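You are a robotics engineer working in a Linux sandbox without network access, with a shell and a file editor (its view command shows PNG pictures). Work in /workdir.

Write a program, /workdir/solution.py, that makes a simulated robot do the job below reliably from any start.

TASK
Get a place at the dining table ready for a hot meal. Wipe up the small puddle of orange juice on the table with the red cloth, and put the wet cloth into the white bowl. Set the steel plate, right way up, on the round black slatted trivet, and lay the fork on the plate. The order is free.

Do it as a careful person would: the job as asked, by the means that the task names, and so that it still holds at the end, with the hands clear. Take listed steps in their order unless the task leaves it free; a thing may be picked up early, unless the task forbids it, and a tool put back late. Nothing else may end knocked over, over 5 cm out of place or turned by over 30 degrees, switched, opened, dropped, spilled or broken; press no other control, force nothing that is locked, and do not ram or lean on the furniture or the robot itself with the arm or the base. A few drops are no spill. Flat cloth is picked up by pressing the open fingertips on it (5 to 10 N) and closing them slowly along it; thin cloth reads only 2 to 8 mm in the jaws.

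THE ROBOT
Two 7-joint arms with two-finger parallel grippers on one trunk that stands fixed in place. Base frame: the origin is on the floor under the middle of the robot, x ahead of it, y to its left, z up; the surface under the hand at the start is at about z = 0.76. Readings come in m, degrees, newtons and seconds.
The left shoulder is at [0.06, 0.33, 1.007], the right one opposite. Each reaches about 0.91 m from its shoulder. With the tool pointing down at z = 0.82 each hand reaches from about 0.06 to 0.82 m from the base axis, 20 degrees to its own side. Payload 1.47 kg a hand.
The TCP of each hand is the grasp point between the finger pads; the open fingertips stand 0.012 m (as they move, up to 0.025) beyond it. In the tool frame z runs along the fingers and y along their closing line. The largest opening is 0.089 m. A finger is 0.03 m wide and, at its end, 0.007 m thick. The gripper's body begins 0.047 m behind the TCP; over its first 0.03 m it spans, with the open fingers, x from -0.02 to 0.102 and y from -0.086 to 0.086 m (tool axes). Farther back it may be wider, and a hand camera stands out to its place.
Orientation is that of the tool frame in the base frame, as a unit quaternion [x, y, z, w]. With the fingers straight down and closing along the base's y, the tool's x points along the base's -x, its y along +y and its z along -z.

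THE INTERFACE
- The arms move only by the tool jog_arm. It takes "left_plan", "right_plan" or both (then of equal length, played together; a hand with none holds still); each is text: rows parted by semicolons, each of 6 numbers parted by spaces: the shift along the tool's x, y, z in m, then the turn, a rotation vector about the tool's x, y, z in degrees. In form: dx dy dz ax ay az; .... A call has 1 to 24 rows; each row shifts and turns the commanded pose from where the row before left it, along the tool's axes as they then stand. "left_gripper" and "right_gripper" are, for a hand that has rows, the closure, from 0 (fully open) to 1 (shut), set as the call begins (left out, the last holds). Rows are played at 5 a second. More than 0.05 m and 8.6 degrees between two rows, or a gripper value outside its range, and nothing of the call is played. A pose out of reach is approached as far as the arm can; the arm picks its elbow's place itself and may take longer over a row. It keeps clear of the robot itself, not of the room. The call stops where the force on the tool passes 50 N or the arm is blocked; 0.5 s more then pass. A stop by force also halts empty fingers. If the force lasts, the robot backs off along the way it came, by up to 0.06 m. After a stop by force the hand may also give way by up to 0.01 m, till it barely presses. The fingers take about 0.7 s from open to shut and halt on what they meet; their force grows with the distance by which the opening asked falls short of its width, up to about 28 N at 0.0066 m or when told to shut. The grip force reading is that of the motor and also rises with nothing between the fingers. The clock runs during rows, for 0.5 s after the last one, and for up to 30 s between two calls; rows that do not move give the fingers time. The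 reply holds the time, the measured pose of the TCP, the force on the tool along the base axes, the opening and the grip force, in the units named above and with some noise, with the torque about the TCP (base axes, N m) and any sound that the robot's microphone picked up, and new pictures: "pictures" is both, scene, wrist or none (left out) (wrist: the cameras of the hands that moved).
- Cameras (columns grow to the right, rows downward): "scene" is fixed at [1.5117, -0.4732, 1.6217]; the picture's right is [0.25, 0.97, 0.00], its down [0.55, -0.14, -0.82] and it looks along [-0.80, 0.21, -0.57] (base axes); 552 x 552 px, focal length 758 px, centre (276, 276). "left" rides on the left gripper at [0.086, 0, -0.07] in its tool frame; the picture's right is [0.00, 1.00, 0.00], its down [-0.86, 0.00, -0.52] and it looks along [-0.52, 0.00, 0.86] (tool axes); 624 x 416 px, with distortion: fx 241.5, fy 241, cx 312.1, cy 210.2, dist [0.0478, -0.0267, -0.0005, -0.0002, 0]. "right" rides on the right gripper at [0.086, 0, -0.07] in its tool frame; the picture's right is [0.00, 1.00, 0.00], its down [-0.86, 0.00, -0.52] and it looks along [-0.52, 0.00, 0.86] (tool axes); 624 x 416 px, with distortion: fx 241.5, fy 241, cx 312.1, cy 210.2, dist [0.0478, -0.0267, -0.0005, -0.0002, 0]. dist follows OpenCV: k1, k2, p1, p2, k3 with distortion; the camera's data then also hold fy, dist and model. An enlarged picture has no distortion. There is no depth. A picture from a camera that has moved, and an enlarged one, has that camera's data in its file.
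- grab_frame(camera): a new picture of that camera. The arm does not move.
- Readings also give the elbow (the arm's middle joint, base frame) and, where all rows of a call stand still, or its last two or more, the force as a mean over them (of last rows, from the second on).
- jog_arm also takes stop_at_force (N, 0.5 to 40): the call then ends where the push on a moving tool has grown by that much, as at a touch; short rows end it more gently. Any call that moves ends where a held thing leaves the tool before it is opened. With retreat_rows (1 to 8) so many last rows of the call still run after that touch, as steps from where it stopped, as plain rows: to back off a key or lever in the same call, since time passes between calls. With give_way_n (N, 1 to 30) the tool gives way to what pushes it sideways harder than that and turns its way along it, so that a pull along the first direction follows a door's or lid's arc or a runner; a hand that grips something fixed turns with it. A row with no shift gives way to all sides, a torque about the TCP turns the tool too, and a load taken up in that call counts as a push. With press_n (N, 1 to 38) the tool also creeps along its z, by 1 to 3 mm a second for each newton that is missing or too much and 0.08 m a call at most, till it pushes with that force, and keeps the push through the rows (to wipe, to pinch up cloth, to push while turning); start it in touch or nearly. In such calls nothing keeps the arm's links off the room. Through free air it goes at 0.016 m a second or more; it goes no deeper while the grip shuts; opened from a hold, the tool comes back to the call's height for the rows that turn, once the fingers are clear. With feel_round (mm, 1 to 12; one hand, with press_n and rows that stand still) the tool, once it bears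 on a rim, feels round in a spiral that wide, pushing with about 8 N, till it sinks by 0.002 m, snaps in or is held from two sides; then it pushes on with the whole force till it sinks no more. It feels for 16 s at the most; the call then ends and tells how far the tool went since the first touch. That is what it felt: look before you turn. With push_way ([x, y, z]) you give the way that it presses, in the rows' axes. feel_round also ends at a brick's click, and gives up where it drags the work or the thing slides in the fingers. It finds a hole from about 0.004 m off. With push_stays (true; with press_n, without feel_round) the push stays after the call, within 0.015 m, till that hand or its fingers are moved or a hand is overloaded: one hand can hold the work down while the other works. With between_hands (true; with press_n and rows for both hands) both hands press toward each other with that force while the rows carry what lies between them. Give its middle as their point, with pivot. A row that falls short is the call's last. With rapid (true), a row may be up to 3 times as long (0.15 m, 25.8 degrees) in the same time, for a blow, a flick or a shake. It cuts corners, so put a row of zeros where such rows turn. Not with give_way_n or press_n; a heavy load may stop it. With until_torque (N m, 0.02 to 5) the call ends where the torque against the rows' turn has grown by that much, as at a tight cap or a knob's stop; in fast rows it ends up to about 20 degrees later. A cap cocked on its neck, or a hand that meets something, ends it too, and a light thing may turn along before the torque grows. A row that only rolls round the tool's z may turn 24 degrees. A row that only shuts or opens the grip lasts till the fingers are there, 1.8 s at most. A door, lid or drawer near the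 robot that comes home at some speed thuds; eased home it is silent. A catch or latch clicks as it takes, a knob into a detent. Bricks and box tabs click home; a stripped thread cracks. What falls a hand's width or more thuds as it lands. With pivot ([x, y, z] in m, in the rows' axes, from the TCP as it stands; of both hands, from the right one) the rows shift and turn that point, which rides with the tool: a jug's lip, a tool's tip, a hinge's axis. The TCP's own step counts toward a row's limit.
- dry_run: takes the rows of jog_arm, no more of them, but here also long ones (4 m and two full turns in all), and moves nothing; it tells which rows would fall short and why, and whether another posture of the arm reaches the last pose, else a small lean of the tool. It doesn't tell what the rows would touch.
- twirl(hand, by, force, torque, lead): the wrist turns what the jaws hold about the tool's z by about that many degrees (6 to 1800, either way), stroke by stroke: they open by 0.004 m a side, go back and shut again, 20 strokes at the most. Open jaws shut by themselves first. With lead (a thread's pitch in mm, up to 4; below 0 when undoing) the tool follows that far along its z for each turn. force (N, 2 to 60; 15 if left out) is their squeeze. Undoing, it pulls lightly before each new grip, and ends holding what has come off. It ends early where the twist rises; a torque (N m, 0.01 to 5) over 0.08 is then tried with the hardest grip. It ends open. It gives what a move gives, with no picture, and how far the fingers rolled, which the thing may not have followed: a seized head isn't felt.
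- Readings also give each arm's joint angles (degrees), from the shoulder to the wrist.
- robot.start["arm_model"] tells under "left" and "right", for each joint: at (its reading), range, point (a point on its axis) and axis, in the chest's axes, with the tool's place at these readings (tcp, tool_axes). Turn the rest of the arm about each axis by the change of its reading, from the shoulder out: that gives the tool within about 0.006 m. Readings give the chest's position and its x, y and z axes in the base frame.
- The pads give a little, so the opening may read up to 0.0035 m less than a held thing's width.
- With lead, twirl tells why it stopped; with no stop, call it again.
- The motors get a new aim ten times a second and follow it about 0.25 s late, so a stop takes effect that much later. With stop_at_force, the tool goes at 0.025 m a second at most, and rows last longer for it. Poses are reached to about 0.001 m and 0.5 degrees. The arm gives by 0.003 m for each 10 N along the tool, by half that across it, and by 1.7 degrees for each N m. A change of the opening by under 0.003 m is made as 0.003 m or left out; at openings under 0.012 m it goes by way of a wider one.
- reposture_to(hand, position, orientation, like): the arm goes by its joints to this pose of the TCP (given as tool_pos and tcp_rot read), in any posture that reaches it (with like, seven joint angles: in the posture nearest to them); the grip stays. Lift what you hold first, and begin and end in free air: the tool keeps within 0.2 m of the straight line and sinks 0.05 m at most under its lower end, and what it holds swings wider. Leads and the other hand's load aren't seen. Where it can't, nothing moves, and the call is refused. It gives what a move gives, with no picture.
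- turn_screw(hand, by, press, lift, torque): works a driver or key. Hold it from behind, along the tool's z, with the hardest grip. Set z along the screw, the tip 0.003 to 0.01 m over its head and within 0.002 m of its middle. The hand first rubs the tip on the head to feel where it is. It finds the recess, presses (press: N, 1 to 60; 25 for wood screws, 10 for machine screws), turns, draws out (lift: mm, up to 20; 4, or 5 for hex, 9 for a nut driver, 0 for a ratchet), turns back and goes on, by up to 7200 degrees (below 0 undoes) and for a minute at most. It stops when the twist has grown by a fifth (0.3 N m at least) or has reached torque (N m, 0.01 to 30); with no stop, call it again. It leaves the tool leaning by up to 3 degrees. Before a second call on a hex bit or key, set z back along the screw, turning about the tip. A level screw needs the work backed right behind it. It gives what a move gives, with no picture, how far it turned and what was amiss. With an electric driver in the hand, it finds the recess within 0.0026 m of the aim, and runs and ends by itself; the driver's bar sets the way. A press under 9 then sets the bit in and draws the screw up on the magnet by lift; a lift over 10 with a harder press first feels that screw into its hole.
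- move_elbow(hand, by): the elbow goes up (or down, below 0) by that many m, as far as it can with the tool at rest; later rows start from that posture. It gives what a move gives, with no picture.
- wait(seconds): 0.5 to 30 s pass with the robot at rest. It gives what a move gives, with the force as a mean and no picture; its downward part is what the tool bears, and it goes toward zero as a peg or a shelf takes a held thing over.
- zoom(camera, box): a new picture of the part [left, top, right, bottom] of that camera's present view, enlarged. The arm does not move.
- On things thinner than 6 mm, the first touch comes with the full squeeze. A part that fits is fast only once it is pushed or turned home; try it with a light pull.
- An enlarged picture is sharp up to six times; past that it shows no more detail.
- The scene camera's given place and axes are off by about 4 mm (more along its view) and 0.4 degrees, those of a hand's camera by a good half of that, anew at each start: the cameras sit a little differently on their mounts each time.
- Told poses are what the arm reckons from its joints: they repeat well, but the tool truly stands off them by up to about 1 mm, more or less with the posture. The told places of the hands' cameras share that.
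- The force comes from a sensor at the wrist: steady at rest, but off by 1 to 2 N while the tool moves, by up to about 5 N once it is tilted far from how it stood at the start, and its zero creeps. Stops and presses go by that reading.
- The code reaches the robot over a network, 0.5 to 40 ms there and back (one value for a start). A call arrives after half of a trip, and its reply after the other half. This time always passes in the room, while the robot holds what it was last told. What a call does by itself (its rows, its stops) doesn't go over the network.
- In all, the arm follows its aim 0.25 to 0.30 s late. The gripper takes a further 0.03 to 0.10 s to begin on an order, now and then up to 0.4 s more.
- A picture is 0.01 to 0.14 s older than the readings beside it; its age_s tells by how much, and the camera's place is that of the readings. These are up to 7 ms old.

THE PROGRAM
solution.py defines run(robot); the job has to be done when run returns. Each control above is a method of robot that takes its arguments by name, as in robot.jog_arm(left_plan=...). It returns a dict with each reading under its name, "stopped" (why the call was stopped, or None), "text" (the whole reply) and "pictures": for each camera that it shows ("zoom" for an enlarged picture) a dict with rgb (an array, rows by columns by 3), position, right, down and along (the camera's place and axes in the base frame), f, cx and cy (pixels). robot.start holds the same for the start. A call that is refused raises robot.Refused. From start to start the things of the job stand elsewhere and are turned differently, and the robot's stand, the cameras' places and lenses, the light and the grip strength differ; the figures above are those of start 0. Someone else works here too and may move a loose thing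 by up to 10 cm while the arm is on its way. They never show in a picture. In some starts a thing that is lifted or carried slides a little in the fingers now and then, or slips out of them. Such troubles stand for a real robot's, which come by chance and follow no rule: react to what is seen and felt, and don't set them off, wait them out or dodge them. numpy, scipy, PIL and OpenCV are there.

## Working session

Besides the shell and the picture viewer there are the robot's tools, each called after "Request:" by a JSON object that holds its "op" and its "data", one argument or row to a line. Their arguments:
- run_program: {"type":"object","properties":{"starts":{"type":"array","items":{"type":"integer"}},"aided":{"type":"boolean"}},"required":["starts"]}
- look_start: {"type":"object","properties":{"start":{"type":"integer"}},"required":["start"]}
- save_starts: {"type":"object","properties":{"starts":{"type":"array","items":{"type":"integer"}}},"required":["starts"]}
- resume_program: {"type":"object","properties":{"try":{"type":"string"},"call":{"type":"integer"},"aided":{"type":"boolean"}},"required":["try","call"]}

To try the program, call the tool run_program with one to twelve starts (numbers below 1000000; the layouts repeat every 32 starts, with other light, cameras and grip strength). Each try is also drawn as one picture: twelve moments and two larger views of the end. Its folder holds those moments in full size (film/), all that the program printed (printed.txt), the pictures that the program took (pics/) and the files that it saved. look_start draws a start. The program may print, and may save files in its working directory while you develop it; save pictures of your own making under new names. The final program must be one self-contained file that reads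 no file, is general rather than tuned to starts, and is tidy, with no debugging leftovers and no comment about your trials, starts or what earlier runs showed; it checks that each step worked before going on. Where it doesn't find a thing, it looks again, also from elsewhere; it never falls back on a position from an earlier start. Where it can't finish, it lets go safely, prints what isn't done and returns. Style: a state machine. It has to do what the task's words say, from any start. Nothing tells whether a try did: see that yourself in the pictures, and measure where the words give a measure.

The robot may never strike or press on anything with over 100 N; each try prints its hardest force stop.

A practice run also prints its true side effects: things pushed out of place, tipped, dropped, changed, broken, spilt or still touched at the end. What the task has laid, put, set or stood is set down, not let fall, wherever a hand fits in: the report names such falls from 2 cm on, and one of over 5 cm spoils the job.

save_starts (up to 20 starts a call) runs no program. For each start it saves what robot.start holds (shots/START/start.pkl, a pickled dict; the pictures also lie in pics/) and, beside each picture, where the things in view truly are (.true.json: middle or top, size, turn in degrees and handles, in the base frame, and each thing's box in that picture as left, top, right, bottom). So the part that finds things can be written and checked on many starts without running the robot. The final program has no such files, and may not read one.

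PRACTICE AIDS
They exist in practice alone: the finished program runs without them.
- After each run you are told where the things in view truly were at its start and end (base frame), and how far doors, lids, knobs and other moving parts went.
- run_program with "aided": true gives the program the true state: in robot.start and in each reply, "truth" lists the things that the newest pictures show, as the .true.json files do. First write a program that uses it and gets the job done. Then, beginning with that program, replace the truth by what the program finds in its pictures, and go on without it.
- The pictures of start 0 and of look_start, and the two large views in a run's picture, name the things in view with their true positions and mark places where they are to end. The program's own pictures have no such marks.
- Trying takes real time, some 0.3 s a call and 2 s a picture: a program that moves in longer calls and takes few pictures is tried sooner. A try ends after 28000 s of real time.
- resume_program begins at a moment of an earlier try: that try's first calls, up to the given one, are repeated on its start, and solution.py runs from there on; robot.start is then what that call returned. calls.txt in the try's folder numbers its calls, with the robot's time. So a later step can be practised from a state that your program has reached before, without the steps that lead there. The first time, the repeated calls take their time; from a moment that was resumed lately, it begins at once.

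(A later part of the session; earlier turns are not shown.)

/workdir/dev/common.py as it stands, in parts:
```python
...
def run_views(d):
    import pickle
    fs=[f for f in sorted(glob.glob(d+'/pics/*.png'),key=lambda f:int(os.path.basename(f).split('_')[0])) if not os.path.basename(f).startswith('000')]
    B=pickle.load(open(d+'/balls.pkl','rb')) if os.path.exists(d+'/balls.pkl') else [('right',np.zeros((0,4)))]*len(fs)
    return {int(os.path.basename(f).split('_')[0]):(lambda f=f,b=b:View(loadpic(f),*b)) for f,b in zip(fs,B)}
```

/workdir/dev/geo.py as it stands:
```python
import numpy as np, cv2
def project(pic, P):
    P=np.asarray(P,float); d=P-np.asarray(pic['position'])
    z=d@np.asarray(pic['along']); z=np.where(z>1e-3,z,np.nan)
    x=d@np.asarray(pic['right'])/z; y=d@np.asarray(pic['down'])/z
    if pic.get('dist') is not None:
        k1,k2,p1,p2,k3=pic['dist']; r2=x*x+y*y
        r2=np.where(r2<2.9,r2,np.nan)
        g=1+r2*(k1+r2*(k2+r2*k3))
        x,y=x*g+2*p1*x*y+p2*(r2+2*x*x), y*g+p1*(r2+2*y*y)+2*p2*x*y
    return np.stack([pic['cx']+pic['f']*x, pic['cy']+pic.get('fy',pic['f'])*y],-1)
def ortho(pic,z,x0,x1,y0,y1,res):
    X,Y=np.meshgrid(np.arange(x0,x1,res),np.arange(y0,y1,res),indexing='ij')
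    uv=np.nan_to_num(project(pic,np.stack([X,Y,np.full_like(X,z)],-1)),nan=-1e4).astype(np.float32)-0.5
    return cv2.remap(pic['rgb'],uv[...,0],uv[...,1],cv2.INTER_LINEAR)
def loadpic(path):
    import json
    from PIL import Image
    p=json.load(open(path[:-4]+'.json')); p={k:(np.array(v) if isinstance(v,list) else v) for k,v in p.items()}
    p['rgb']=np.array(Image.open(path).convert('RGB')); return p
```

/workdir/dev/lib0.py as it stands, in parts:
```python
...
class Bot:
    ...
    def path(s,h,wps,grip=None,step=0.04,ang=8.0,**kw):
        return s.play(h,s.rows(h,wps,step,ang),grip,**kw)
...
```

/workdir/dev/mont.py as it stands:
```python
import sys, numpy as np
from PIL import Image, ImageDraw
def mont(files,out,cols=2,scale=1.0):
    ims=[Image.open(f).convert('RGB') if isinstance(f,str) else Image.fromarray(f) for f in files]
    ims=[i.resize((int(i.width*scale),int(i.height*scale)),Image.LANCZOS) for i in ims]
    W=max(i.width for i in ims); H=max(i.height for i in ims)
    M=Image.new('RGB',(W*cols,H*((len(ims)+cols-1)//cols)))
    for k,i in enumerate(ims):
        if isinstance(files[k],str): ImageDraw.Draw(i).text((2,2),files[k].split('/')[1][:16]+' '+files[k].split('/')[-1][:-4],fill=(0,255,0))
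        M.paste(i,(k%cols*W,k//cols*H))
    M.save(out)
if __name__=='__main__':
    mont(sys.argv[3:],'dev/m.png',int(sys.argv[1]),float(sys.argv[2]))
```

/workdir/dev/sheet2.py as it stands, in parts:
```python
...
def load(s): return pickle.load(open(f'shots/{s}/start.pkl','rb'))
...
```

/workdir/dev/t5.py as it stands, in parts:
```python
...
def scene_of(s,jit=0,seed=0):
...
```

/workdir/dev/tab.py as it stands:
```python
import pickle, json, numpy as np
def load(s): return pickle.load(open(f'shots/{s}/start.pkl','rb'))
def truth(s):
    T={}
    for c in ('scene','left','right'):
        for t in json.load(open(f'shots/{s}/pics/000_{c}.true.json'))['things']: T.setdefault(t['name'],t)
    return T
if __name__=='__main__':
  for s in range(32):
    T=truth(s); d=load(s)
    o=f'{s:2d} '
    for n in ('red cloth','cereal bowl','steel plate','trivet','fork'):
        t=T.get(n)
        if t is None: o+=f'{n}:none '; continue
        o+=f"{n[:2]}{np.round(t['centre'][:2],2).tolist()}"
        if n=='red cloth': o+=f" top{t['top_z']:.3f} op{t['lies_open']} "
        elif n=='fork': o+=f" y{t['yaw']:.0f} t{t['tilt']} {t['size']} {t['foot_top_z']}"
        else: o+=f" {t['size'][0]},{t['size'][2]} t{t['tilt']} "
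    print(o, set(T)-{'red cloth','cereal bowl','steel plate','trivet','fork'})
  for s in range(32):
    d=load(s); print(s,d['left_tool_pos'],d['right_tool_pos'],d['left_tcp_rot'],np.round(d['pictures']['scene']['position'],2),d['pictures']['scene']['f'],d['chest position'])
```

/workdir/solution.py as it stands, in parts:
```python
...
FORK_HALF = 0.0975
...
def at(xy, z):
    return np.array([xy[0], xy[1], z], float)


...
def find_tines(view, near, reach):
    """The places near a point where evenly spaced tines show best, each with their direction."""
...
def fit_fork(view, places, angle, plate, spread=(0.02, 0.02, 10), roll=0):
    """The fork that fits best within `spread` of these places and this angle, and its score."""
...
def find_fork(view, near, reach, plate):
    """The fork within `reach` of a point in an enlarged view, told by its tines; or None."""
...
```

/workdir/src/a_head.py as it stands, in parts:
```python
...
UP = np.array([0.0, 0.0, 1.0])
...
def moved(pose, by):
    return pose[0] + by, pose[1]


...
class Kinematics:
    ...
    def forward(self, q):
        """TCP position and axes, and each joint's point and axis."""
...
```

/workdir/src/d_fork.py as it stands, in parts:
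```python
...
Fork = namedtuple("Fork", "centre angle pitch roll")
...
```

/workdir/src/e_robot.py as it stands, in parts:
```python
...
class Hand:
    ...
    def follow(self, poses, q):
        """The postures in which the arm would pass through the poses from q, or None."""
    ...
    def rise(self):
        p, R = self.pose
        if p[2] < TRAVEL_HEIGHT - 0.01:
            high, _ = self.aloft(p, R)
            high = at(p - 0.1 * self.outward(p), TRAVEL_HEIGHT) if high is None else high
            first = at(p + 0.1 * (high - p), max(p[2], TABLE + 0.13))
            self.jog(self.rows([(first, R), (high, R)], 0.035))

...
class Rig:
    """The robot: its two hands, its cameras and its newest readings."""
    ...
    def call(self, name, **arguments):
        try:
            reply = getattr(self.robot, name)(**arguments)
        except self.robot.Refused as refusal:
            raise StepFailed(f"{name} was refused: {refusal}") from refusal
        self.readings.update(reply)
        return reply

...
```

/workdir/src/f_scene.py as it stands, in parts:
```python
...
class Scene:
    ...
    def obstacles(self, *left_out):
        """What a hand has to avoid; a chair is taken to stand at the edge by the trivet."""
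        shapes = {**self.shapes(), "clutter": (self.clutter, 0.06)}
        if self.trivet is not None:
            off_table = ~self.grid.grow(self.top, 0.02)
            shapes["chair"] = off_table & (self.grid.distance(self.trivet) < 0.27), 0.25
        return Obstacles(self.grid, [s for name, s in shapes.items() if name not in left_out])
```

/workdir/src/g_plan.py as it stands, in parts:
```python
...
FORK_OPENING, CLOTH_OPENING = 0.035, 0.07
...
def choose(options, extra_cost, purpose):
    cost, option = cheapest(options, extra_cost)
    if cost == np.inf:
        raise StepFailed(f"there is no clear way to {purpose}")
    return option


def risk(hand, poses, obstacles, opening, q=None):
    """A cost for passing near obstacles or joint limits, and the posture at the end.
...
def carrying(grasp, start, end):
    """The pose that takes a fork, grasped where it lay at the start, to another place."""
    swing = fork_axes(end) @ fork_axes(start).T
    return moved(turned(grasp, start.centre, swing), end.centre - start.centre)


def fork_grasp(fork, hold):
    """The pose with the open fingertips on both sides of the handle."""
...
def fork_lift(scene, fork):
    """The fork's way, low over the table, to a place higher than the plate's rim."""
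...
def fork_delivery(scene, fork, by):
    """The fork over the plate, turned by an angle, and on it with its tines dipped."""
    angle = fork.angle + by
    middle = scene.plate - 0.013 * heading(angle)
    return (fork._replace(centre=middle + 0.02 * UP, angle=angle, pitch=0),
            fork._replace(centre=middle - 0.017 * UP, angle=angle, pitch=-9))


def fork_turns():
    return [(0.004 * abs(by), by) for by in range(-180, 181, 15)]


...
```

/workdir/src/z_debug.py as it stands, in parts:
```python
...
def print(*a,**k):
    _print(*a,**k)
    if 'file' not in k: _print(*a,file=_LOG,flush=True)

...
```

View /workdir/dev/m.png

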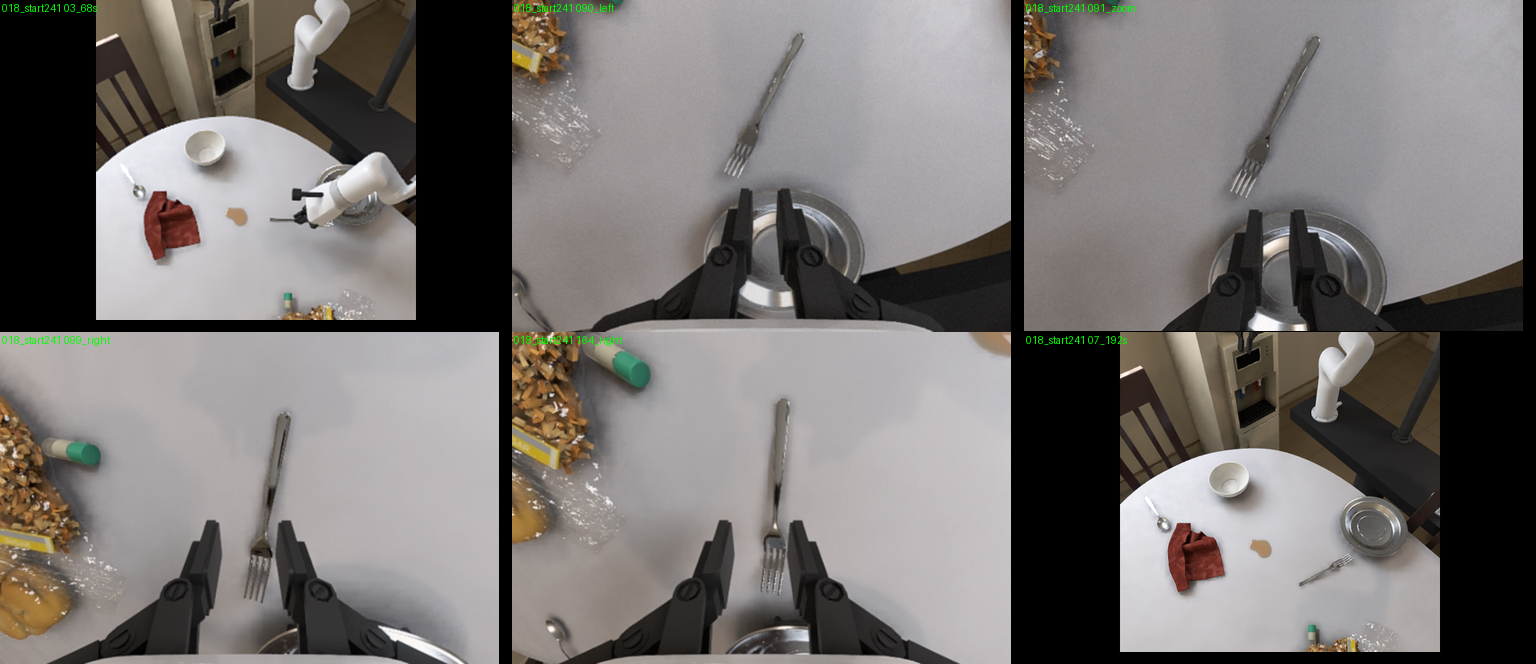

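```bash
cd /workdir && cat src/c_outline.py; cat dev/common.py; cat dev/t12.py
```

```text
# ---------------------------------------------------------------- fitting outlines

def outline_match(view, slopes, outlines):
    """For chains of points: how well each link lies along an edge of the picture."""
    pixels = view.project(outlines) - 0.5
    middles = (0.5 * (pixels[:, 1:] + pixels[:, :-1])).astype(np.float32)
    links = np.diff(pixels[..., 0] + 1j * pixels[..., 1], axis=1)
    slope = cv2.remap(slopes, middles[..., 0], middles[..., 1], cv2.INTER_LINEAR)
    slope = (slope[..., 0] + 1j * slope[..., 1]) * np.conj(links) / (np.abs(links) + 1e-9)
    return -(slope ** 2).real / (np.abs(slope) ** 2 + 0.03 ** 2)


def fit_outline(views, outline, trials, jitter):
    """Starting from trial parameters, those at which `outline` best meets edges, and a score."""
    random = np.random.default_rng(0)
    for blur in (0.0025, 0.0018, 0.0012, 0.0008):
        outlines = outline(trials)
        votes, weight = np.zeros(len(trials)), 0.1
        for view in views:
            seen = view.sees(outlines[0])
            seen = (seen[1:] & seen[:-1]) / (len(seen) - 1.0)
            slopes = view.edges(max(0.8, blur / view.pixel_size(outlines[0, 0])))
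            votes += outline_match(view, slopes, outlines) @ seen
            weight += seen.sum()
        order = np.argsort(-votes)
        best, score = trials[order[0]], votes[order[0]] / weight
        trials = np.repeat(trials[order[:20]], 50, axis=0)
        trials[1:] += jitter * random.normal(size=trials[1:].shape)
        jitter = 0.5 * jitter
    return best, float(score)


def scattered(middle, spread, count):
    """Trial parameters round the middle ones, which come first."""
    offsets = np.random.default_rng(0).uniform(-1, 1, (count - 1, len(middle)))
    return np.vstack([middle, middle + spread * offsets])


def circle(radius, slope=(0.0, 0.0)):
    points = radius * np.array([heading(angle) for angle in range(0, 361, 5)])
    points[:, 2] = points[:, :2] @ slope
    return points


def fit_rim(views, centre, rim):
    """The centre of a rim near the given one; the hands' cameras are preferred."""
    close = [v for v in views if v.camera in SIDES and v.sees(centre + rim).mean() > 0.55]
    spread = np.array([0.018, 0.018, 0.0])
    return fit_outline(close or views, lambda centres: centres[:, None] + rim,
                       scattered(centre, spread, 2000), spread / 9)[0]


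def fit_held_plate(views, centre, out):
    """The centre that a held plate would have if it were level, and how far its far side hangs."""
    rim = circle(PLATE.radius)
    beyond = PLATE.radius - rim @ out

    def outlines(trials):
        tilt = np.radians(trials[:, 3:])[..., None]
        return trials[:, None, :3] + rim + beyond[:, None] * ((1 - np.cos(tilt)) * out - np.sin(tilt) * UP)

    trials = scattered(np.r_[centre, 8.0], np.array([0.03, 0.03, 0.003, 20.0]), 8000)
    best, score = fit_outline(views, outlines, trials, np.array([0.003, 0.003, 0.001, 1.5]))
    return best[:3], best[3], score
import sys, glob, os, time; sys.path.insert(0,'/workdir/dev')
from tab import load, truth
from mont import mont
from geo import loadpic
for f in sorted(glob.glob('/workdir/src/[a-h]*.py')): exec(compile(open(f).read(),f,'exec'))
def debug(*a): pass
np.set_printoptions(precision=3,suppress=True,linewidth=200)
STARTS=sorted(int(s) for s in os.listdir('/workdir/shots'))
def start_views(d):
    K={h:Kinematics(d,h) for h in SIDES}; V={}
    for cam in ('scene','right','left'):
        B=[]
        for h in SIDES:
            p=np.array(d[h+'_tool_pos']); R=Rot.from_quat(d[h+'_tcp_rot']).as_matrix(); w=d[h+'_gripper_width']
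            B+=[placed(finger_balls(w),p,R),placed(gripper_balls(w),p,R),K[h].stand_balls()]
            if h!=cam: B+=[placed(CAMERA_BALLS,p,R),K[h].link_balls(np.radians(d[h+'_joint angles']))]
        V[cam]=View(d['pictures'][cam],cam,np.vstack(B))
    return V
def u8(rgb,seen=None):
    o=np.clip(rgb*190,0,255).astype(np.uint8)
    if seen is not None: o[~seen]=(o[~seen]*0.6+np.array([0,0,100])).astype(np.uint8)
    return o
def run_views(d):
    import pickle
    fs=[f for f in sorted(glob.glob(d+'/pics/*.png'),key=lambda f:int(os.path.basename(f).split('_')[0])) if not os.path.basename(f).startswith('000')]
    B=pickle.load(open(d+'/balls.pkl','rb')) if os.path.exists(d+'/balls.pkl') else [('right',np.zeros((0,4)))]*len(fs)
    return {int(os.path.basename(f).split('_')[0]):(lambda f=f,b=b:View(loadpic(f),*b)) for f,b in zip(fs,B)}
# fork finder on all zooms of runs; labels from the logs
exec(open('/workdir/dev/common.py').read().replace("for f in sorted(glob.glob('/workdir/src/*.py')):","for f in sorted(glob.glob('/workdir/src/[a-g]*.py')):"))
import re
from multiprocessing import Pool
cv2.setNumThreads(1)
def one(run):
    global debug
    out=[]; t=open(run+'/log.txt').read()
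    forks=[np.array(eval(m)) for m in re.findall(r'fork \(array\((\[.*?\])\)',t)]
    plate=np.array([float(x) for x in re.findall(r'\. plate \[(.*?)\] trivet',t)[-1].split()])
    V=run_views(run); zs=[int(os.path.basename(f).split('_')[0]) for f in glob.glob(run+'/pics/*_zoom.png')]
    for n in sorted(zs):
        v=V[n](); h,w=v.rgb.shape[:2]; c=v.data
        ray=v.axes.T@[(w/2-c['cx'])/c['f'],(h/2-c['cy'])/c['f'],1]; near=v.position+ray*(0.77-v.position[2])/ray[2]
        rec=[]
        debug=lambda *a:rec.append(a)
        t0=time.time(); find_fork(v,near,0.08,plate if n>40 else None)
        for a in rec: out.append((run[5:],n,v.camera,min(gap(a[2],f) for f in forks),a[5],a[6],a[2],a[3],a[4],time.time()-t0))
        if not rec: out.append((run[5:],n,v.camera,min(gap(near,f) for f in forks),0,0,near,0,0,time.time()-t0))
    return out
if __name__=='__main__':
    import pickle
    with Pool(os.cpu_count()) as P: R=sum(P.map(one,sorted(sum([glob.glob('runs/'+a+'*') for a in sys.argv[1:]],[]))),[])
    pickle.dump(R,open('dev/t12.pkl','wb'))
    T=[r for r in R if r[3]<0.02 and r[4]>0]; F=[r for r in R if r[3]>=0.02 and r[4]>0]; M=[r for r in R if r[4]==0 and r[3]<0.06]
    print(len(R),len(T),len(F),'time',np.mean([r[-1] for r in R]))
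    print('weakest true'); [print(*r[:3],np.round(r[3:6],3),r[6]) for r in sorted(T,key=lambda r:r[4]+r[5])[:10]]
    print('strongest false'); [print(*r[:3],np.round(r[3:6],3),r[6],round(r[7]),round(r[8])) for r in sorted(F,key=lambda r:-r[4]-r[5])[:22]]
    print('missed',[r[:3] for r in M])
```

View /workdir/runs/018_start241/film/03_68s.png

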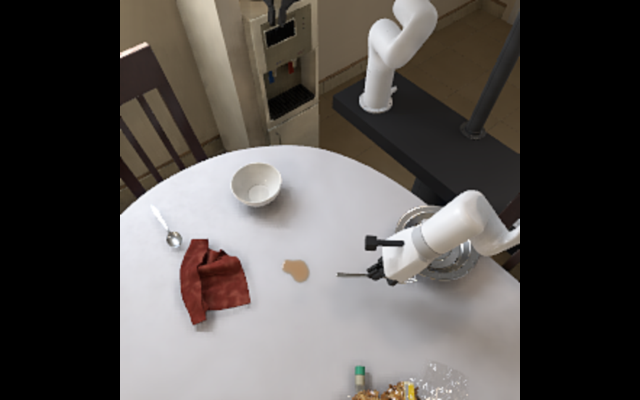

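```bash
cd /workdir && cat dev/t14.py | head -50; sed -n 1,12p dev/t5.py; python3 - <<'E'
import pickle,numpy as np
np.set_printoptions(precision=3,suppress=True,linewidth=200)
d=pickle.load(open('shots/17/start.pkl','rb'))
m=d['arm_model']['left']
for k,v in m.items(): print(k,np.array(v).tolist())
E
```

```text
import sys; sys.path.insert(0,'dev')
from t5 import *
def one(s):
    rig,sc=scene_of(s); sc.plate=at(sc.trivet,0.803); f0=sc.fork; o=[]
    rnd=np.random.default_rng(s)
    for k in range(3):
        for _ in range(50):
            f=f0 if k==0 else f0._replace(centre=f0.centre+rnd.uniform(0.05,0.1)*heading(rnd.uniform(0,360)),angle=f0.angle+rnd.uniform(-20,20))
            line=f.centre+np.linspace(-0.1,0.1,9)[:,None]*heading(f.angle)
            if k==0 or min(d.min() for h,d in sc.obstacles('fork').distances(line))>0.02: break
        sc.fork=f; t0=time.time()
        try: h,hold=plan_fork(sc); r=h.side[0]+str(hold).replace(' ','')
        except StepFailed: r='FAIL'
        o.append(f'{f.centre[:2].round(2)} {f.angle:.0f} {r} {time.time()-t0:.0f}s')
    return f'{s} '+' | '.join(o)
if __name__=='__main__':
    with Pool(2) as P: print('\n'.join(P.map(one,range(32))))
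from common import *
import sys
from multiprocessing import Pool
class FakeRobot:
    Refused=KeyError
    def __init__(s,d): s.start=d
def scene_of(s,jit=0,seed=0):
    d=load(s); T=truth(s); rig=Rig(FakeRobot(d)); sc=Scene(rig)
    V=list(start_views(d).values())
    sc.plate=at(T['steel plate']['centre'],TABLE+PLATE.height); sc.trivet=at(T['trivet']['centre'],TABLE+TRIVET.height); sc.bowl=at(T['cereal bowl']['centre'],TABLE+BOWL.height)
    sc.fork=Fork(at(T['fork']['centre'],TABLE),T['fork']['yaw'],0,0)
    g=Grid(*WORK_AREA,0.003); sc.cloth=max(filter(None,(find_cloth(v,g) for v in V)),key=lambda c:c[1]**2*c[0].area)[0]
at [52.02, -20.67, -14.78, 117.07, -5.29, 83.06, -141.39]
range [[-175.0, 175.0], [-116.0, 118.0], [-175.0, 175.0], [-3.0, 181.0], [-175.0, 175.0], [-95.0, 178.0], [-175.0, 175.0]]
point [[0.06, 0.33, 0.0], [0.06, 0.33, 0.0], [-0.0036, 0.4115, 0.2741], [0.0361, 0.3823, 0.2921], [0.3128, 0.1689, 0.3269], [0.3128, 0.1689, 0.3269], [0.3721, 0.1215, 0.2298]]
axis [[0.0, 0.0, -1.0], [0.7882, 0.6154, 0.0], [0.2172, -0.2782, -0.9356], [0.6153, 0.7832, -0.09], [-0.7736, 0.6218, 0.1219], [0.6266, 0.7793, 0.0016], [-0.0001, -0.002, 1.0]]
slides [False, False, False, False, False, False, False]
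tcp [0.3721, 0.1218, 0.08]
tool_axes [[-1.0, 0.0033, -0.0001], [0.0033, 1.0, 0.0019], [0.0001, 0.002, -1.0]]
```

```bash
cd /workdir && cat > dev/t15.py <<'E'
import sys; sys.path.insert(0,'dev')
from t5 import *
rig,sc=scene_of(17); sc.plate=np.array([0.371,0.22,0.803]); sc.trivet=np.array([0.369,0.22,0.777])
sc.fork=fork=Fork(np.array([0.809,0.166,0.76]),145.387,0,0)
hand=rig.hands['left']; hold=(-0.008,34,-7,-1); grasp=fork_grasp(fork,hold)
poses=[moved(grasp,0.07*UP),grasp]+[carrying(grasp,fork,f) for f in fork_lift(sc,fork)]
ob=sc.obstacles('fork')
r,q=risk(hand,poses,ob,FORK_OPENING); print(r,np.degrees(q))
def show(q):
    p,R,pts,ax=hand.model.forward(q); print('q',np.degrees(q).round(),'tcp',p,'elbow',pts[3],'wrist',pts[5],'j7',pts[6])
show(q)
ob=sc.obstacles('fork','plate','trivet')
for c,by in fork_turns():
    r,q2=risk(hand,[carrying(grasp,fork,f) for f in fork_delivery(sc,fork,by)],ob,0.02,q)
    if q2 is not None: print(by,c+r); show(q2)
by=choose(fork_turns(),lambda by:risk(hand,[carrying(grasp,fork,f) for f in fork_delivery(sc,fork,by)],ob,0.02,q)[0],'')
print(by)
for q2 in hand.follow([carrying(grasp,fork,f) for f in fork_delivery(sc,fork,by)],q): show(q2)
E
python3 dev/t15.py; grep -n "^6[01] " runs/018_start241/calls.txt; python3 -c "
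import json;d=json.load(open('/workdir/shots/17/pics/000_scene.true.json')) if __import__('os').path.exists('/workdir/shots/17/pics/000_scene.true.json') else None
print(d)" | cut -c1-1500
```

```text
0.7056407770532922 [-15.749  15.889  31.406 137.284  14.652  -5.193 -39.585]
q [-16.  16.  31. 137.  15.  -5. -40.] tcp [0.596 0.193 0.853] elbow [0.186 0.337 1.276] wrist [0.403 0.242 1.017] j7 [0.518 0.228 0.976]
-165 1.0899165920635805
q [ -46.   55.   72.  115.  -32.   95. -151.] tcp [0.369 0.223 0.814] elbow [0.269 0.473 1.164] wrist [0.503 0.245 1.034] j7 [0.47  0.203 0.923]
-150 0.6
q [ -53.   54.   73.  118.  -28.   89. -144.] tcp [0.368 0.223 0.814] elbow [0.249 0.496 1.166] wrist [0.496 0.287 1.029] j7 [0.471 0.23  0.923]
-135 0.54
q [ -61.   53.   74.  123.  -23.   81. -136.] tcp [0.368 0.222 0.814] elbow [0.224 0.518 1.17 ] wrist [0.478 0.325 1.024] j7 [0.465 0.255 0.923]
-120 0.48
q [ -69.   52.   76.  129.  -20.   72. -129.] tcp [0.367 0.221 0.814] elbow [0.192 0.536 1.176] wrist [0.449 0.356 1.019] j7 [0.453 0.278 0.923]
-105 0.42
q [ -79.   51.   78.  137.  -17.   62. -122.] tcp [0.367 0.22  0.814] elbow [0.157 0.55  1.183] wrist [0.412 0.379 1.013] j7 [0.435 0.298 0.923]
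-90 2.2528573816278805
q [ -88.   50.   81.  145.  -14.   51. -115.] tcp [0.367 0.219 0.814] elbow [0.12  0.557 1.189] wrist [0.37  0.391 1.007] j7 [0.413 0.312 0.923]
-105
q [-49.  20.  62. 142.  12.  -2. -55.] tcp [0.567 0.196 0.853] elbow [0.175 0.392 1.275] wrist [0.388 0.269 1.024] j7 [0.499 0.248 0.976]
q [-68.  25.  77. 144.   6.   5. -66.] tcp [0.538 0.199 0.853] elbow [0.159 0.436 1.267] wrist [0.378 0.297 1.03 ] j7 [0.484 0.265 0.976]
q [-78.  31.  84. 146.  -0.  14. -76.] tcp [0.509 0.202 0.853] elbow [0.143 0.471 1.256] wrist [0.373 0.322 1.037] j7 [0.471 0.278 0.976]
q [-84.  36.  87. 145.  -5.  24. -85.] tcp [0.48  0.205 0.853] elbow [0.129 0.497 1.243] wrist [0.373 0.343 1.043] j7 [0.46  0.288 0.976]
q [-88.  40.  89. 145.  -9.  34. -94.] tcp [0.451 0.208 0.853] elbow [0.12  0.516 1.232] wrist [0.376 0.358 1.049] j7 [0.451 0.293 0.976]
q [ -89.   43.   90.  143.  -13.   44. -102.] tcp [0.422 0.211 0.853] elbow [0.117 0.528 1.222] wrist [0.38  0.365 1.055] j7 [0.441 0.294 0.976]
q [ -89.   45.   91.  142.  -15.   53. -109.] tcp [0.393 0.214 0.853] elbow [0.117 0.536 1.215] wrist [0.384 0.366 1.061] j7 [0.43  0.29  0.976]
q [ -88.   47.   92.  142.  -18.   61. -117.] tcp [0.364 0.217 0.853] elbow [0.12 0.54 1.21] wrist [0.386 0.36  1.066] j7 [0.418 0.283 0.976]
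q [ -79.   51.   78.  137.  -17.   62. -122.] tcp [0.367 0.22  0.814] elbow [0.157 0.55  1.183] wrist [0.412 0.379 1.013] j7 [0.435 0.298 0.923]
60:60 66.9 s jog_arm
61:61 68.0 s jog_arm
{'time_s': 0.0, 'things': [{'name': 'red cloth', 'centre': [0.908, -0.101, 0.773], 'corners': [[0.997, -0.013, 0.765], [0.857, 0.03, 0.763], [0.851, -0.192, 0.783], [0.886, -0.225, 0.772]], 'top_z': 0.802, 'own_corners': [[0.857, 0.03, 0.763], [0.831, -0.119, 0.766], [0.851, -0.192, 0.783], [0.966, 0.001, 0.781]], 'lies_open': 0.51, 'box': [78, 288, 163, 391]}, {'name': 'cereal bowl', 'centre': [0.65, -0.24, 0.794], 'size': [0.15, 0.148, 0.068], 'yaw': -90.0, 'tilt': 0, 'foot_top_z': [0.76, 0.828], 'box': [179, 213, 247, 268]}, {'name': 'steel plate', 'centre': [0.397, -0.083, 0.774], 'size': [0.23, 0.23, 0.027], 'yaw': 108.0, 'tilt': 0, 'foot_top_z': [0.76, 0.787], 'box': [294, 227, 396, 305]}, {'name': 'trivet', 'centre': [0.37, 0.22, 0.769], 'size': [0.18, 0.18, 0.018], 'yaw': -90.0, 'tilt': 0, 'foot_top_z': [0.76, 0.778], 'box': [383, 333, 480, 419]}, {'name': 'fork', 'centre': [0.807, 0.17, 0.771], 'size': [0.195, 0.025, 0.022], 'yaw': 144.0, 'tilt': 0, 'foot_top_z': [0.76, 0.782], 'handles': [[0.829, 0.154, 0.767]], 'box': [153, 425, 259, 456]}]}
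```

```bash
cd /workdir && cp -r src dev/src_v3 && cat src/a_head.py src/e_robot.py > solution.py && cat >> solution.py <<'E'

def run(robot):
    rig=Rig(robot); h=rig.hands['left']
    def to(q):
        q=np.radians(q); p,R=h.model.forward(q)[:2]
        try: r=rig.call("reposture_to",hand='left',position=p.tolist(),orientation=Rot.from_matrix(R).as_quat().tolist(),like=np.degrees(q).tolist())
        except StepFailed as e: print('refused',np.degrees(q).round(),str(e)[:100]); return True
        if r['stopped']: print('STOP',np.degrees(h.joints).round(1),r['stopped'][:70]); return True
    h.rise()
    for q2,sg,q3 in ((0,-1,0),(16,-1,0),(30,-1,0),(45,-1,0),(16,-1,60),(-25,-1,0),(20,1,0)):
        q4=max(35,75-q2)
        to([0,q2,q3,q4,0,40,0])
        for q1 in range(15,106,15):
            if to([sg*q1,q2,q3,q4,0,40,0]): break
        else: print('free',q2,sg,np.degrees(h.joints).round(1))
        for q in range(q1-15,0,-30): to([sg*q,q2,q3,q4,0,40,0])
E
```

```text
(no output)
```

Request:
{"op": "run_program", "data": {
  "starts": [17]
}}

```text
start 17: the program ran to its end; ended at 67 s after 45 calls; force stops 0; side effects: none; picture: runs/019_start17/film.png
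truly, at the start (base frame, m): red cloth middle [0.908, -0.101, 0.773], its own corners [[0.857, 0.03, 0.763], [0.831, -0.119, 0.766], [0.851, -0.192, 0.783], [0.966, 0.001, 0.781]], 51% lying open; cereal bowl middle [0.65, -0.24, 0.794], turned -90.0 degrees; steel plate middle [0.397, -0.083, 0.774], turned 108.0 degrees; trivet middle [0.37, 0.22, 0.769], turned -90.0 degrees; fork middle [0.807, 0.17, 0.771], turned 144.0 degrees
truly, at the end (base frame, m): red cloth middle [0.908, -0.101, 0.773], its own corners [[0.857, 0.03, 0.763], [0.831, -0.119, 0.766], [0.851, -0.192, 0.783], [0.966, 0.001, 0.781]], 51% lying open; cereal bowl middle [0.65, -0.24, 0.794], turned -90.0 degrees; steel plate middle [0.397, -0.083, 0.774], turned 108.0 degrees; trivet middle [0.37, 0.22, 0.769], turned -90.0 degrees; fork middle [0.807, 0.17, 0.771], turned 144.0 degrees
free 0 -1 [-42.2   0.3 -63.1  74.7   0.9  40.4  -0.7]
STOP [-42.   15.8  -1.3  59.1   0.9  40.2  -0.6] stopped (left hand): the arm was blocked (upper arm on something outsi
STOP [-37.   30.6  -3.7  44.1   2.8  40.7  -1.3] stopped (left hand): the arm was blocked (upper arm on something outsi
STOP [-31.7  44.9  -2.2  35.    1.5  40.   -0.1] stopped (left hand): the arm was blocked (upper arm on something outsi
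STOP [-41.   15.   57.3  59.5   2.4  39.7  -1. ] stopped (left hand): the arm was blocked; the commanded pose is now th
STOP [-49.6 -25.   -0.6 100.   -0.8  40.    0.9] stopped (left hand): the arm was blocked (upper arm on something outsi
refused [60. 20.  0. 55.  0. 40.  0.] reposture_to was refused: it found no way there; nothing moved
```

```bash
cd /workdir && python3 - <<'E'
s=open('solution.py').read(); i=s.index("    for q2,sg,q3 in")
s=s[:i]+'''    for q1 in (-28,-22,-15,-5,10,25):
        to([q1,30,0,45,0,40,0])
        for q2 in (45,52,58,64,70,76):
            if to([q1,q2,0,35,0,10,0]): break
        else: print('free',q1)
        to([q1,30,0,45,0,40,0])
'''
open('solution.py','w').write(s)
E
cat > dev/t16.py <<'E'
exec(open('/workdir/dev/common.py').read())
def debug(*a): print(*a)
V=run_views('runs/018_start241'); plate=np.array([0.37,0.218,0.803])
for n,near in ((91,(0.581,0.194)),(124,(0.588,0.205)),(156,(0.596,0.224))):
    v=V[n](); near=at(near,0.76)
    print(n,find_tines(v,at(near,0.795),0.1+FORK_HALF))
    f=find_fork(v,near,0.1,plate)
    for k in range(3):
        f,s=fit_fork(v,[f.centre],f.angle,plate); print('  refit',f,s)
E
python3 dev/t16.py
```

```text
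91 [(array([0.526, 0.244, 0.795]), 156)]
fit left [0.593 0.191 0.76 ] 144.45680417654796 0.0 0.45686000659930415 1
  refit Fork(centre=array([0.583, 0.195, 0.76 ]), angle=np.float64(138.13364362864064), pitch=np.float64(0.0), roll=0) 0.5274188484808197
  refit Fork(centre=array([0.583, 0.196, 0.76 ]), angle=np.float64(138.13146962460235), pitch=np.float64(0.0), roll=0) 0.5236334164329659
  refit Fork(centre=array([0.583, 0.195, 0.76 ]), angle=np.float64(138.07839943343265), pitch=np.float64(0.0), roll=0) 0.5248766484625247
124 [(array([0.522, 0.238, 0.795]), 168), (array([0.698, 0.402, 0.795]), 90)]
fit left [0.598 0.203 0.76 ] 157.80323084205745 0.0 0.4187157153292102 1
  refit Fork(centre=array([0.591, 0.207, 0.76 ]), angle=np.float64(149.84798464482645), pitch=np.float64(0.0), roll=0) 0.4986317091580263
  refit Fork(centre=array([0.591, 0.207, 0.76 ]), angle=np.float64(149.83046908730233), pitch=np.float64(0.0), roll=0) 0.49811935628362436
  refit Fork(centre=array([0.591, 0.207, 0.76 ]), angle=np.float64(149.78082874386487), pitch=np.float64(0.0), roll=0) 0.49656698423885964
156 [(array([0.539, 0.238, 0.795]), 174)]
fit left [0.596 0.22  0.76 ] 165.16153573735588 0.0 0.5707533485289773 1
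  refit Fork(centre=array([0.596, 0.221, 0.76 ]), angle=np.float64(166.7983211077962), pitch=np.float64(0.0), roll=0) 0.5499477110013089
  refit Fork(centre=array([0.596, 0.221, 0.76 ]), angle=np.float64(166.74287800927473), pitch=np.float64(0.0), roll=0) 0.5516487699630198
  refit Fork(centre=array([0.596, 0.22 , 0.76 ]), angle=np.float64(165.21130686624835), pitch=np.float64(0.0), roll=0) 0.5635892781490589
```

Request:
{"op": "run_program", "data": {
  "starts": [17]
}}

```text
start 17: the program ran to its end; ended at 0 s after 18 calls; force stops 0; side effects: none; picture: runs/020_start17/film.png
truly, at the start (base frame, m): red cloth middle [0.908, -0.101, 0.773], its own corners [[0.857, 0.03, 0.763], [0.831, -0.119, 0.766], [0.851, -0.192, 0.783], [0.966, 0.001, 0.781]], 51% lying open; cereal bowl middle [0.65, -0.24, 0.794], turned -90.0 degrees; steel plate middle [0.397, -0.083, 0.774], turned 108.0 degrees; trivet middle [0.37, 0.22, 0.769], turned -90.0 degrees; fork middle [0.807, 0.17, 0.771], turned 144.0 degrees
truly, at the end (base frame, m): red cloth middle [0.908, -0.101, 0.773], its own corners [[0.857, 0.03, 0.763], [0.831, -0.119, 0.766], [0.851, -0.192, 0.783], [0.966, 0.001, 0.781]], 51% lying open; cereal bowl middle [0.65, -0.24, 0.794], turned -90.0 degrees; steel plate middle [0.397, -0.083, 0.774], turned 108.0 degrees; trivet middle [0.37, 0.22, 0.769], turned -90.0 degrees; fork middle [0.807, 0.17, 0.771], turned 144.0 degrees
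refused [-28.  30.   0.  45.   0.  40.   0.] reposture_to was refused: it found no way there; nothing moved
refused [-28.  45.   0.  35.   0.  10.   0.] reposture_to was refused: it found no way there; nothing moved
refused [-28.  30.   0.  45.   0.  40.   0.] reposture_to was refused: it found no way there; nothing moved
refused [-22.  30.   0.  45.   0.  40.   0.] reposture_to was refused: it found no way there; nothing moved
refused [-22.  45.   0.  35.   0.  10.   0.] reposture_to was refused: it found no way there; nothing moved
refused [-22.  30.   0.  45.   0.  40.   0.] reposture_to was refused: it found no way there; nothing moved
refused [-15.  30.   0.  45.   0.  40.   0.] reposture_to was refused: it found no way there; nothing moved
refused [-15.  45.   0.  35.   0.  10.   0.] reposture_to was refused: it found no way there; nothing moved
refused [-15.  30.   0.  45.   0.  40.   0.] reposture_to was refused: it found no way there; nothing moved
refused [-5. 30.  0. 45.  0. 40.  0.] reposture_to was refused: it found no way there; nothing moved
refused [-5. 45.  0. 35.  0. 10.  0.] reposture_to was refused: it found no way there; nothing moved
refused [-5. 30.  0. 45.  0. 40.  0.] reposture_to was refused: it found no way there; nothing moved
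refused [10. 30.  0. 45.  0. 40.  0.] reposture_to was refused: it found no way there; nothing moved
refused [10. 45.  0. 35.  0. 10.  0.] reposture_to was refused: it found no way there; nothing moved
refused [10. 30.  0. 45.  0. 40.  0.] reposture_to was refused: it found no way there; nothing moved
refused [25. 30.  0. 45.  0. 40.  0.] reposture_to was refused: it found no way there; nothing moved
refused [25. 45.  0. 35.  0. 10.  0.] reposture_to was refused: it found no way there; nothing moved
refused [25. 30.  0. 45.  0. 40.  0.] reposture_to was refused: it found no way there; nothing moved
```

```bash
cd /workdir && python3 - <<'E'
s=open('solution.py').read()
s=s.replace("    for q1 in (-28,-22,-15,-5,10,25):\n","    to([0,0,0,75,0,40,0]); to([0,16,0,59,0,40,0]); to([0,30,0,45,0,40,0]); to([-15,30,0,45,0,40,0])\n    for q1 in (-28,-22,-15,-5,10,25):\n")
open('solution.py','w').write(s)
E
```

```text
(no output)
```

Request:
{"op": "run_program", "data": {
  "starts": [17]
}}

```text
start 17: the program ran to its end; ended at 23 s after 22 calls; force stops 0; side effects: none; picture: runs/021_start17/film.png
truly, at the start (base frame, m): red cloth middle [0.908, -0.101, 0.773], its own corners [[0.857, 0.03, 0.763], [0.831, -0.119, 0.766], [0.851, -0.192, 0.783], [0.966, 0.001, 0.781]], 51% lying open; cereal bowl middle [0.65, -0.24, 0.794], turned -90.0 degrees; steel plate middle [0.397, -0.083, 0.774], turned 108.0 degrees; trivet middle [0.37, 0.22, 0.769], turned -90.0 degrees; fork middle [0.807, 0.17, 0.771], turned 144.0 degrees
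truly, at the end (base frame, m): red cloth middle [0.908, -0.101, 0.773], its own corners [[0.857, 0.03, 0.763], [0.831, -0.119, 0.766], [0.851, -0.192, 0.783], [0.966, 0.001, 0.781]], 51% lying open; cereal bowl middle [0.65, -0.24, 0.794], turned -90.0 degrees; steel plate middle [0.397, -0.083, 0.774], turned 108.0 degrees; trivet middle [0.37, 0.22, 0.769], turned -90.0 degrees; fork middle [0.807, 0.17, 0.771], turned 144.0 degrees
refused [-28.  45.   0.  35.   0.  10.   0.] reposture_to was refused: it found no way there; nothing moved
refused [-22.  45.   0.  35.   0.  10.   0.] reposture_to was refused: it found no way there; nothing moved
refused [-15.  45.   0.  35.   0.  10.   0.] reposture_to was refused: it found no way there; nothing moved
refused [-5. 45.  0. 35.  0. 10.  0.] reposture_to was refused: it found no way there; nothing moved
refused [10. 45.  0. 35.  0. 10.  0.] reposture_to was refused: it found no way there; nothing moved
refused [25. 45.  0. 35.  0. 10.  0.] reposture_to was refused: it found no way there; nothing moved
```

```bash
cd /workdir && sed -i 's/to(\[q1,q2,0,35,0,10,0\])/to([q1,q2,0,35,0,40,0])/' solution.py && sed -i 's/for q2 in (45,52,58,64,70,76)/for q2 in (45,52,58,63)/' solution.py
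```

```text
(no output)
```

Request:
{"op": "run_program", "data": {
  "starts": [17]
}}

```text
start 17: the program ran to its end; ended at 47 s after 35 calls; force stops 0; side effects: none; picture: runs/022_start17/film.png
truly, at the start (base frame, m): red cloth middle [0.908, -0.101, 0.773], its own corners [[0.857, 0.03, 0.763], [0.831, -0.119, 0.766], [0.851, -0.192, 0.783], [0.966, 0.001, 0.781]], 51% lying open; cereal bowl middle [0.65, -0.24, 0.794], turned -90.0 degrees; steel plate middle [0.397, -0.083, 0.774], turned 108.0 degrees; trivet middle [0.37, 0.22, 0.769], turned -90.0 degrees; fork middle [0.807, 0.17, 0.771], turned 144.0 degrees
truly, at the end (base frame, m): red cloth middle [0.908, -0.101, 0.773], its own corners [[0.857, 0.03, 0.763], [0.831, -0.119, 0.766], [0.851, -0.192, 0.783], [0.966, 0.001, 0.781]], 51% lying open; cereal bowl middle [0.65, -0.24, 0.794], turned -90.0 degrees; steel plate middle [0.397, -0.083, 0.774], turned 108.0 degrees; trivet middle [0.37, 0.22, 0.769], turned -90.0 degrees; fork middle [0.807, 0.17, 0.771], turned 144.0 degrees
STOP [-27.7  47.6  -0.5  35.5   0.4  40.2   0.1] stopped (left hand): the arm was blocked (upper arm on something outsi
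STOP [-22.3  52.8   0.4  35.7   0.   39.8  -0.4] stopped (left hand): the arm was blocked (upper arm on something outsi
STOP [-22.3  53.4   0.4  34.   -0.1  41.   -0.4] stopped (left hand): the arm was blocked (upper arm on something outsi
STOP [-15.4  53.5   0.9  36.1  -0.9  39.9   0.1] stopped (left hand): the arm was blocked (upper arm on something outsi
STOP [-5.8 54.3  2.2 34.1 -2.6 41.2  1. ] stopped (left hand): the arm was blocked (upper arm on something outsi
STOP [ 9.8 62.2  0.5 33.3 -0.3 41.3 -0.2] stopped (left hand): the arm was blocked (upper arm on something outsi
free 25
```

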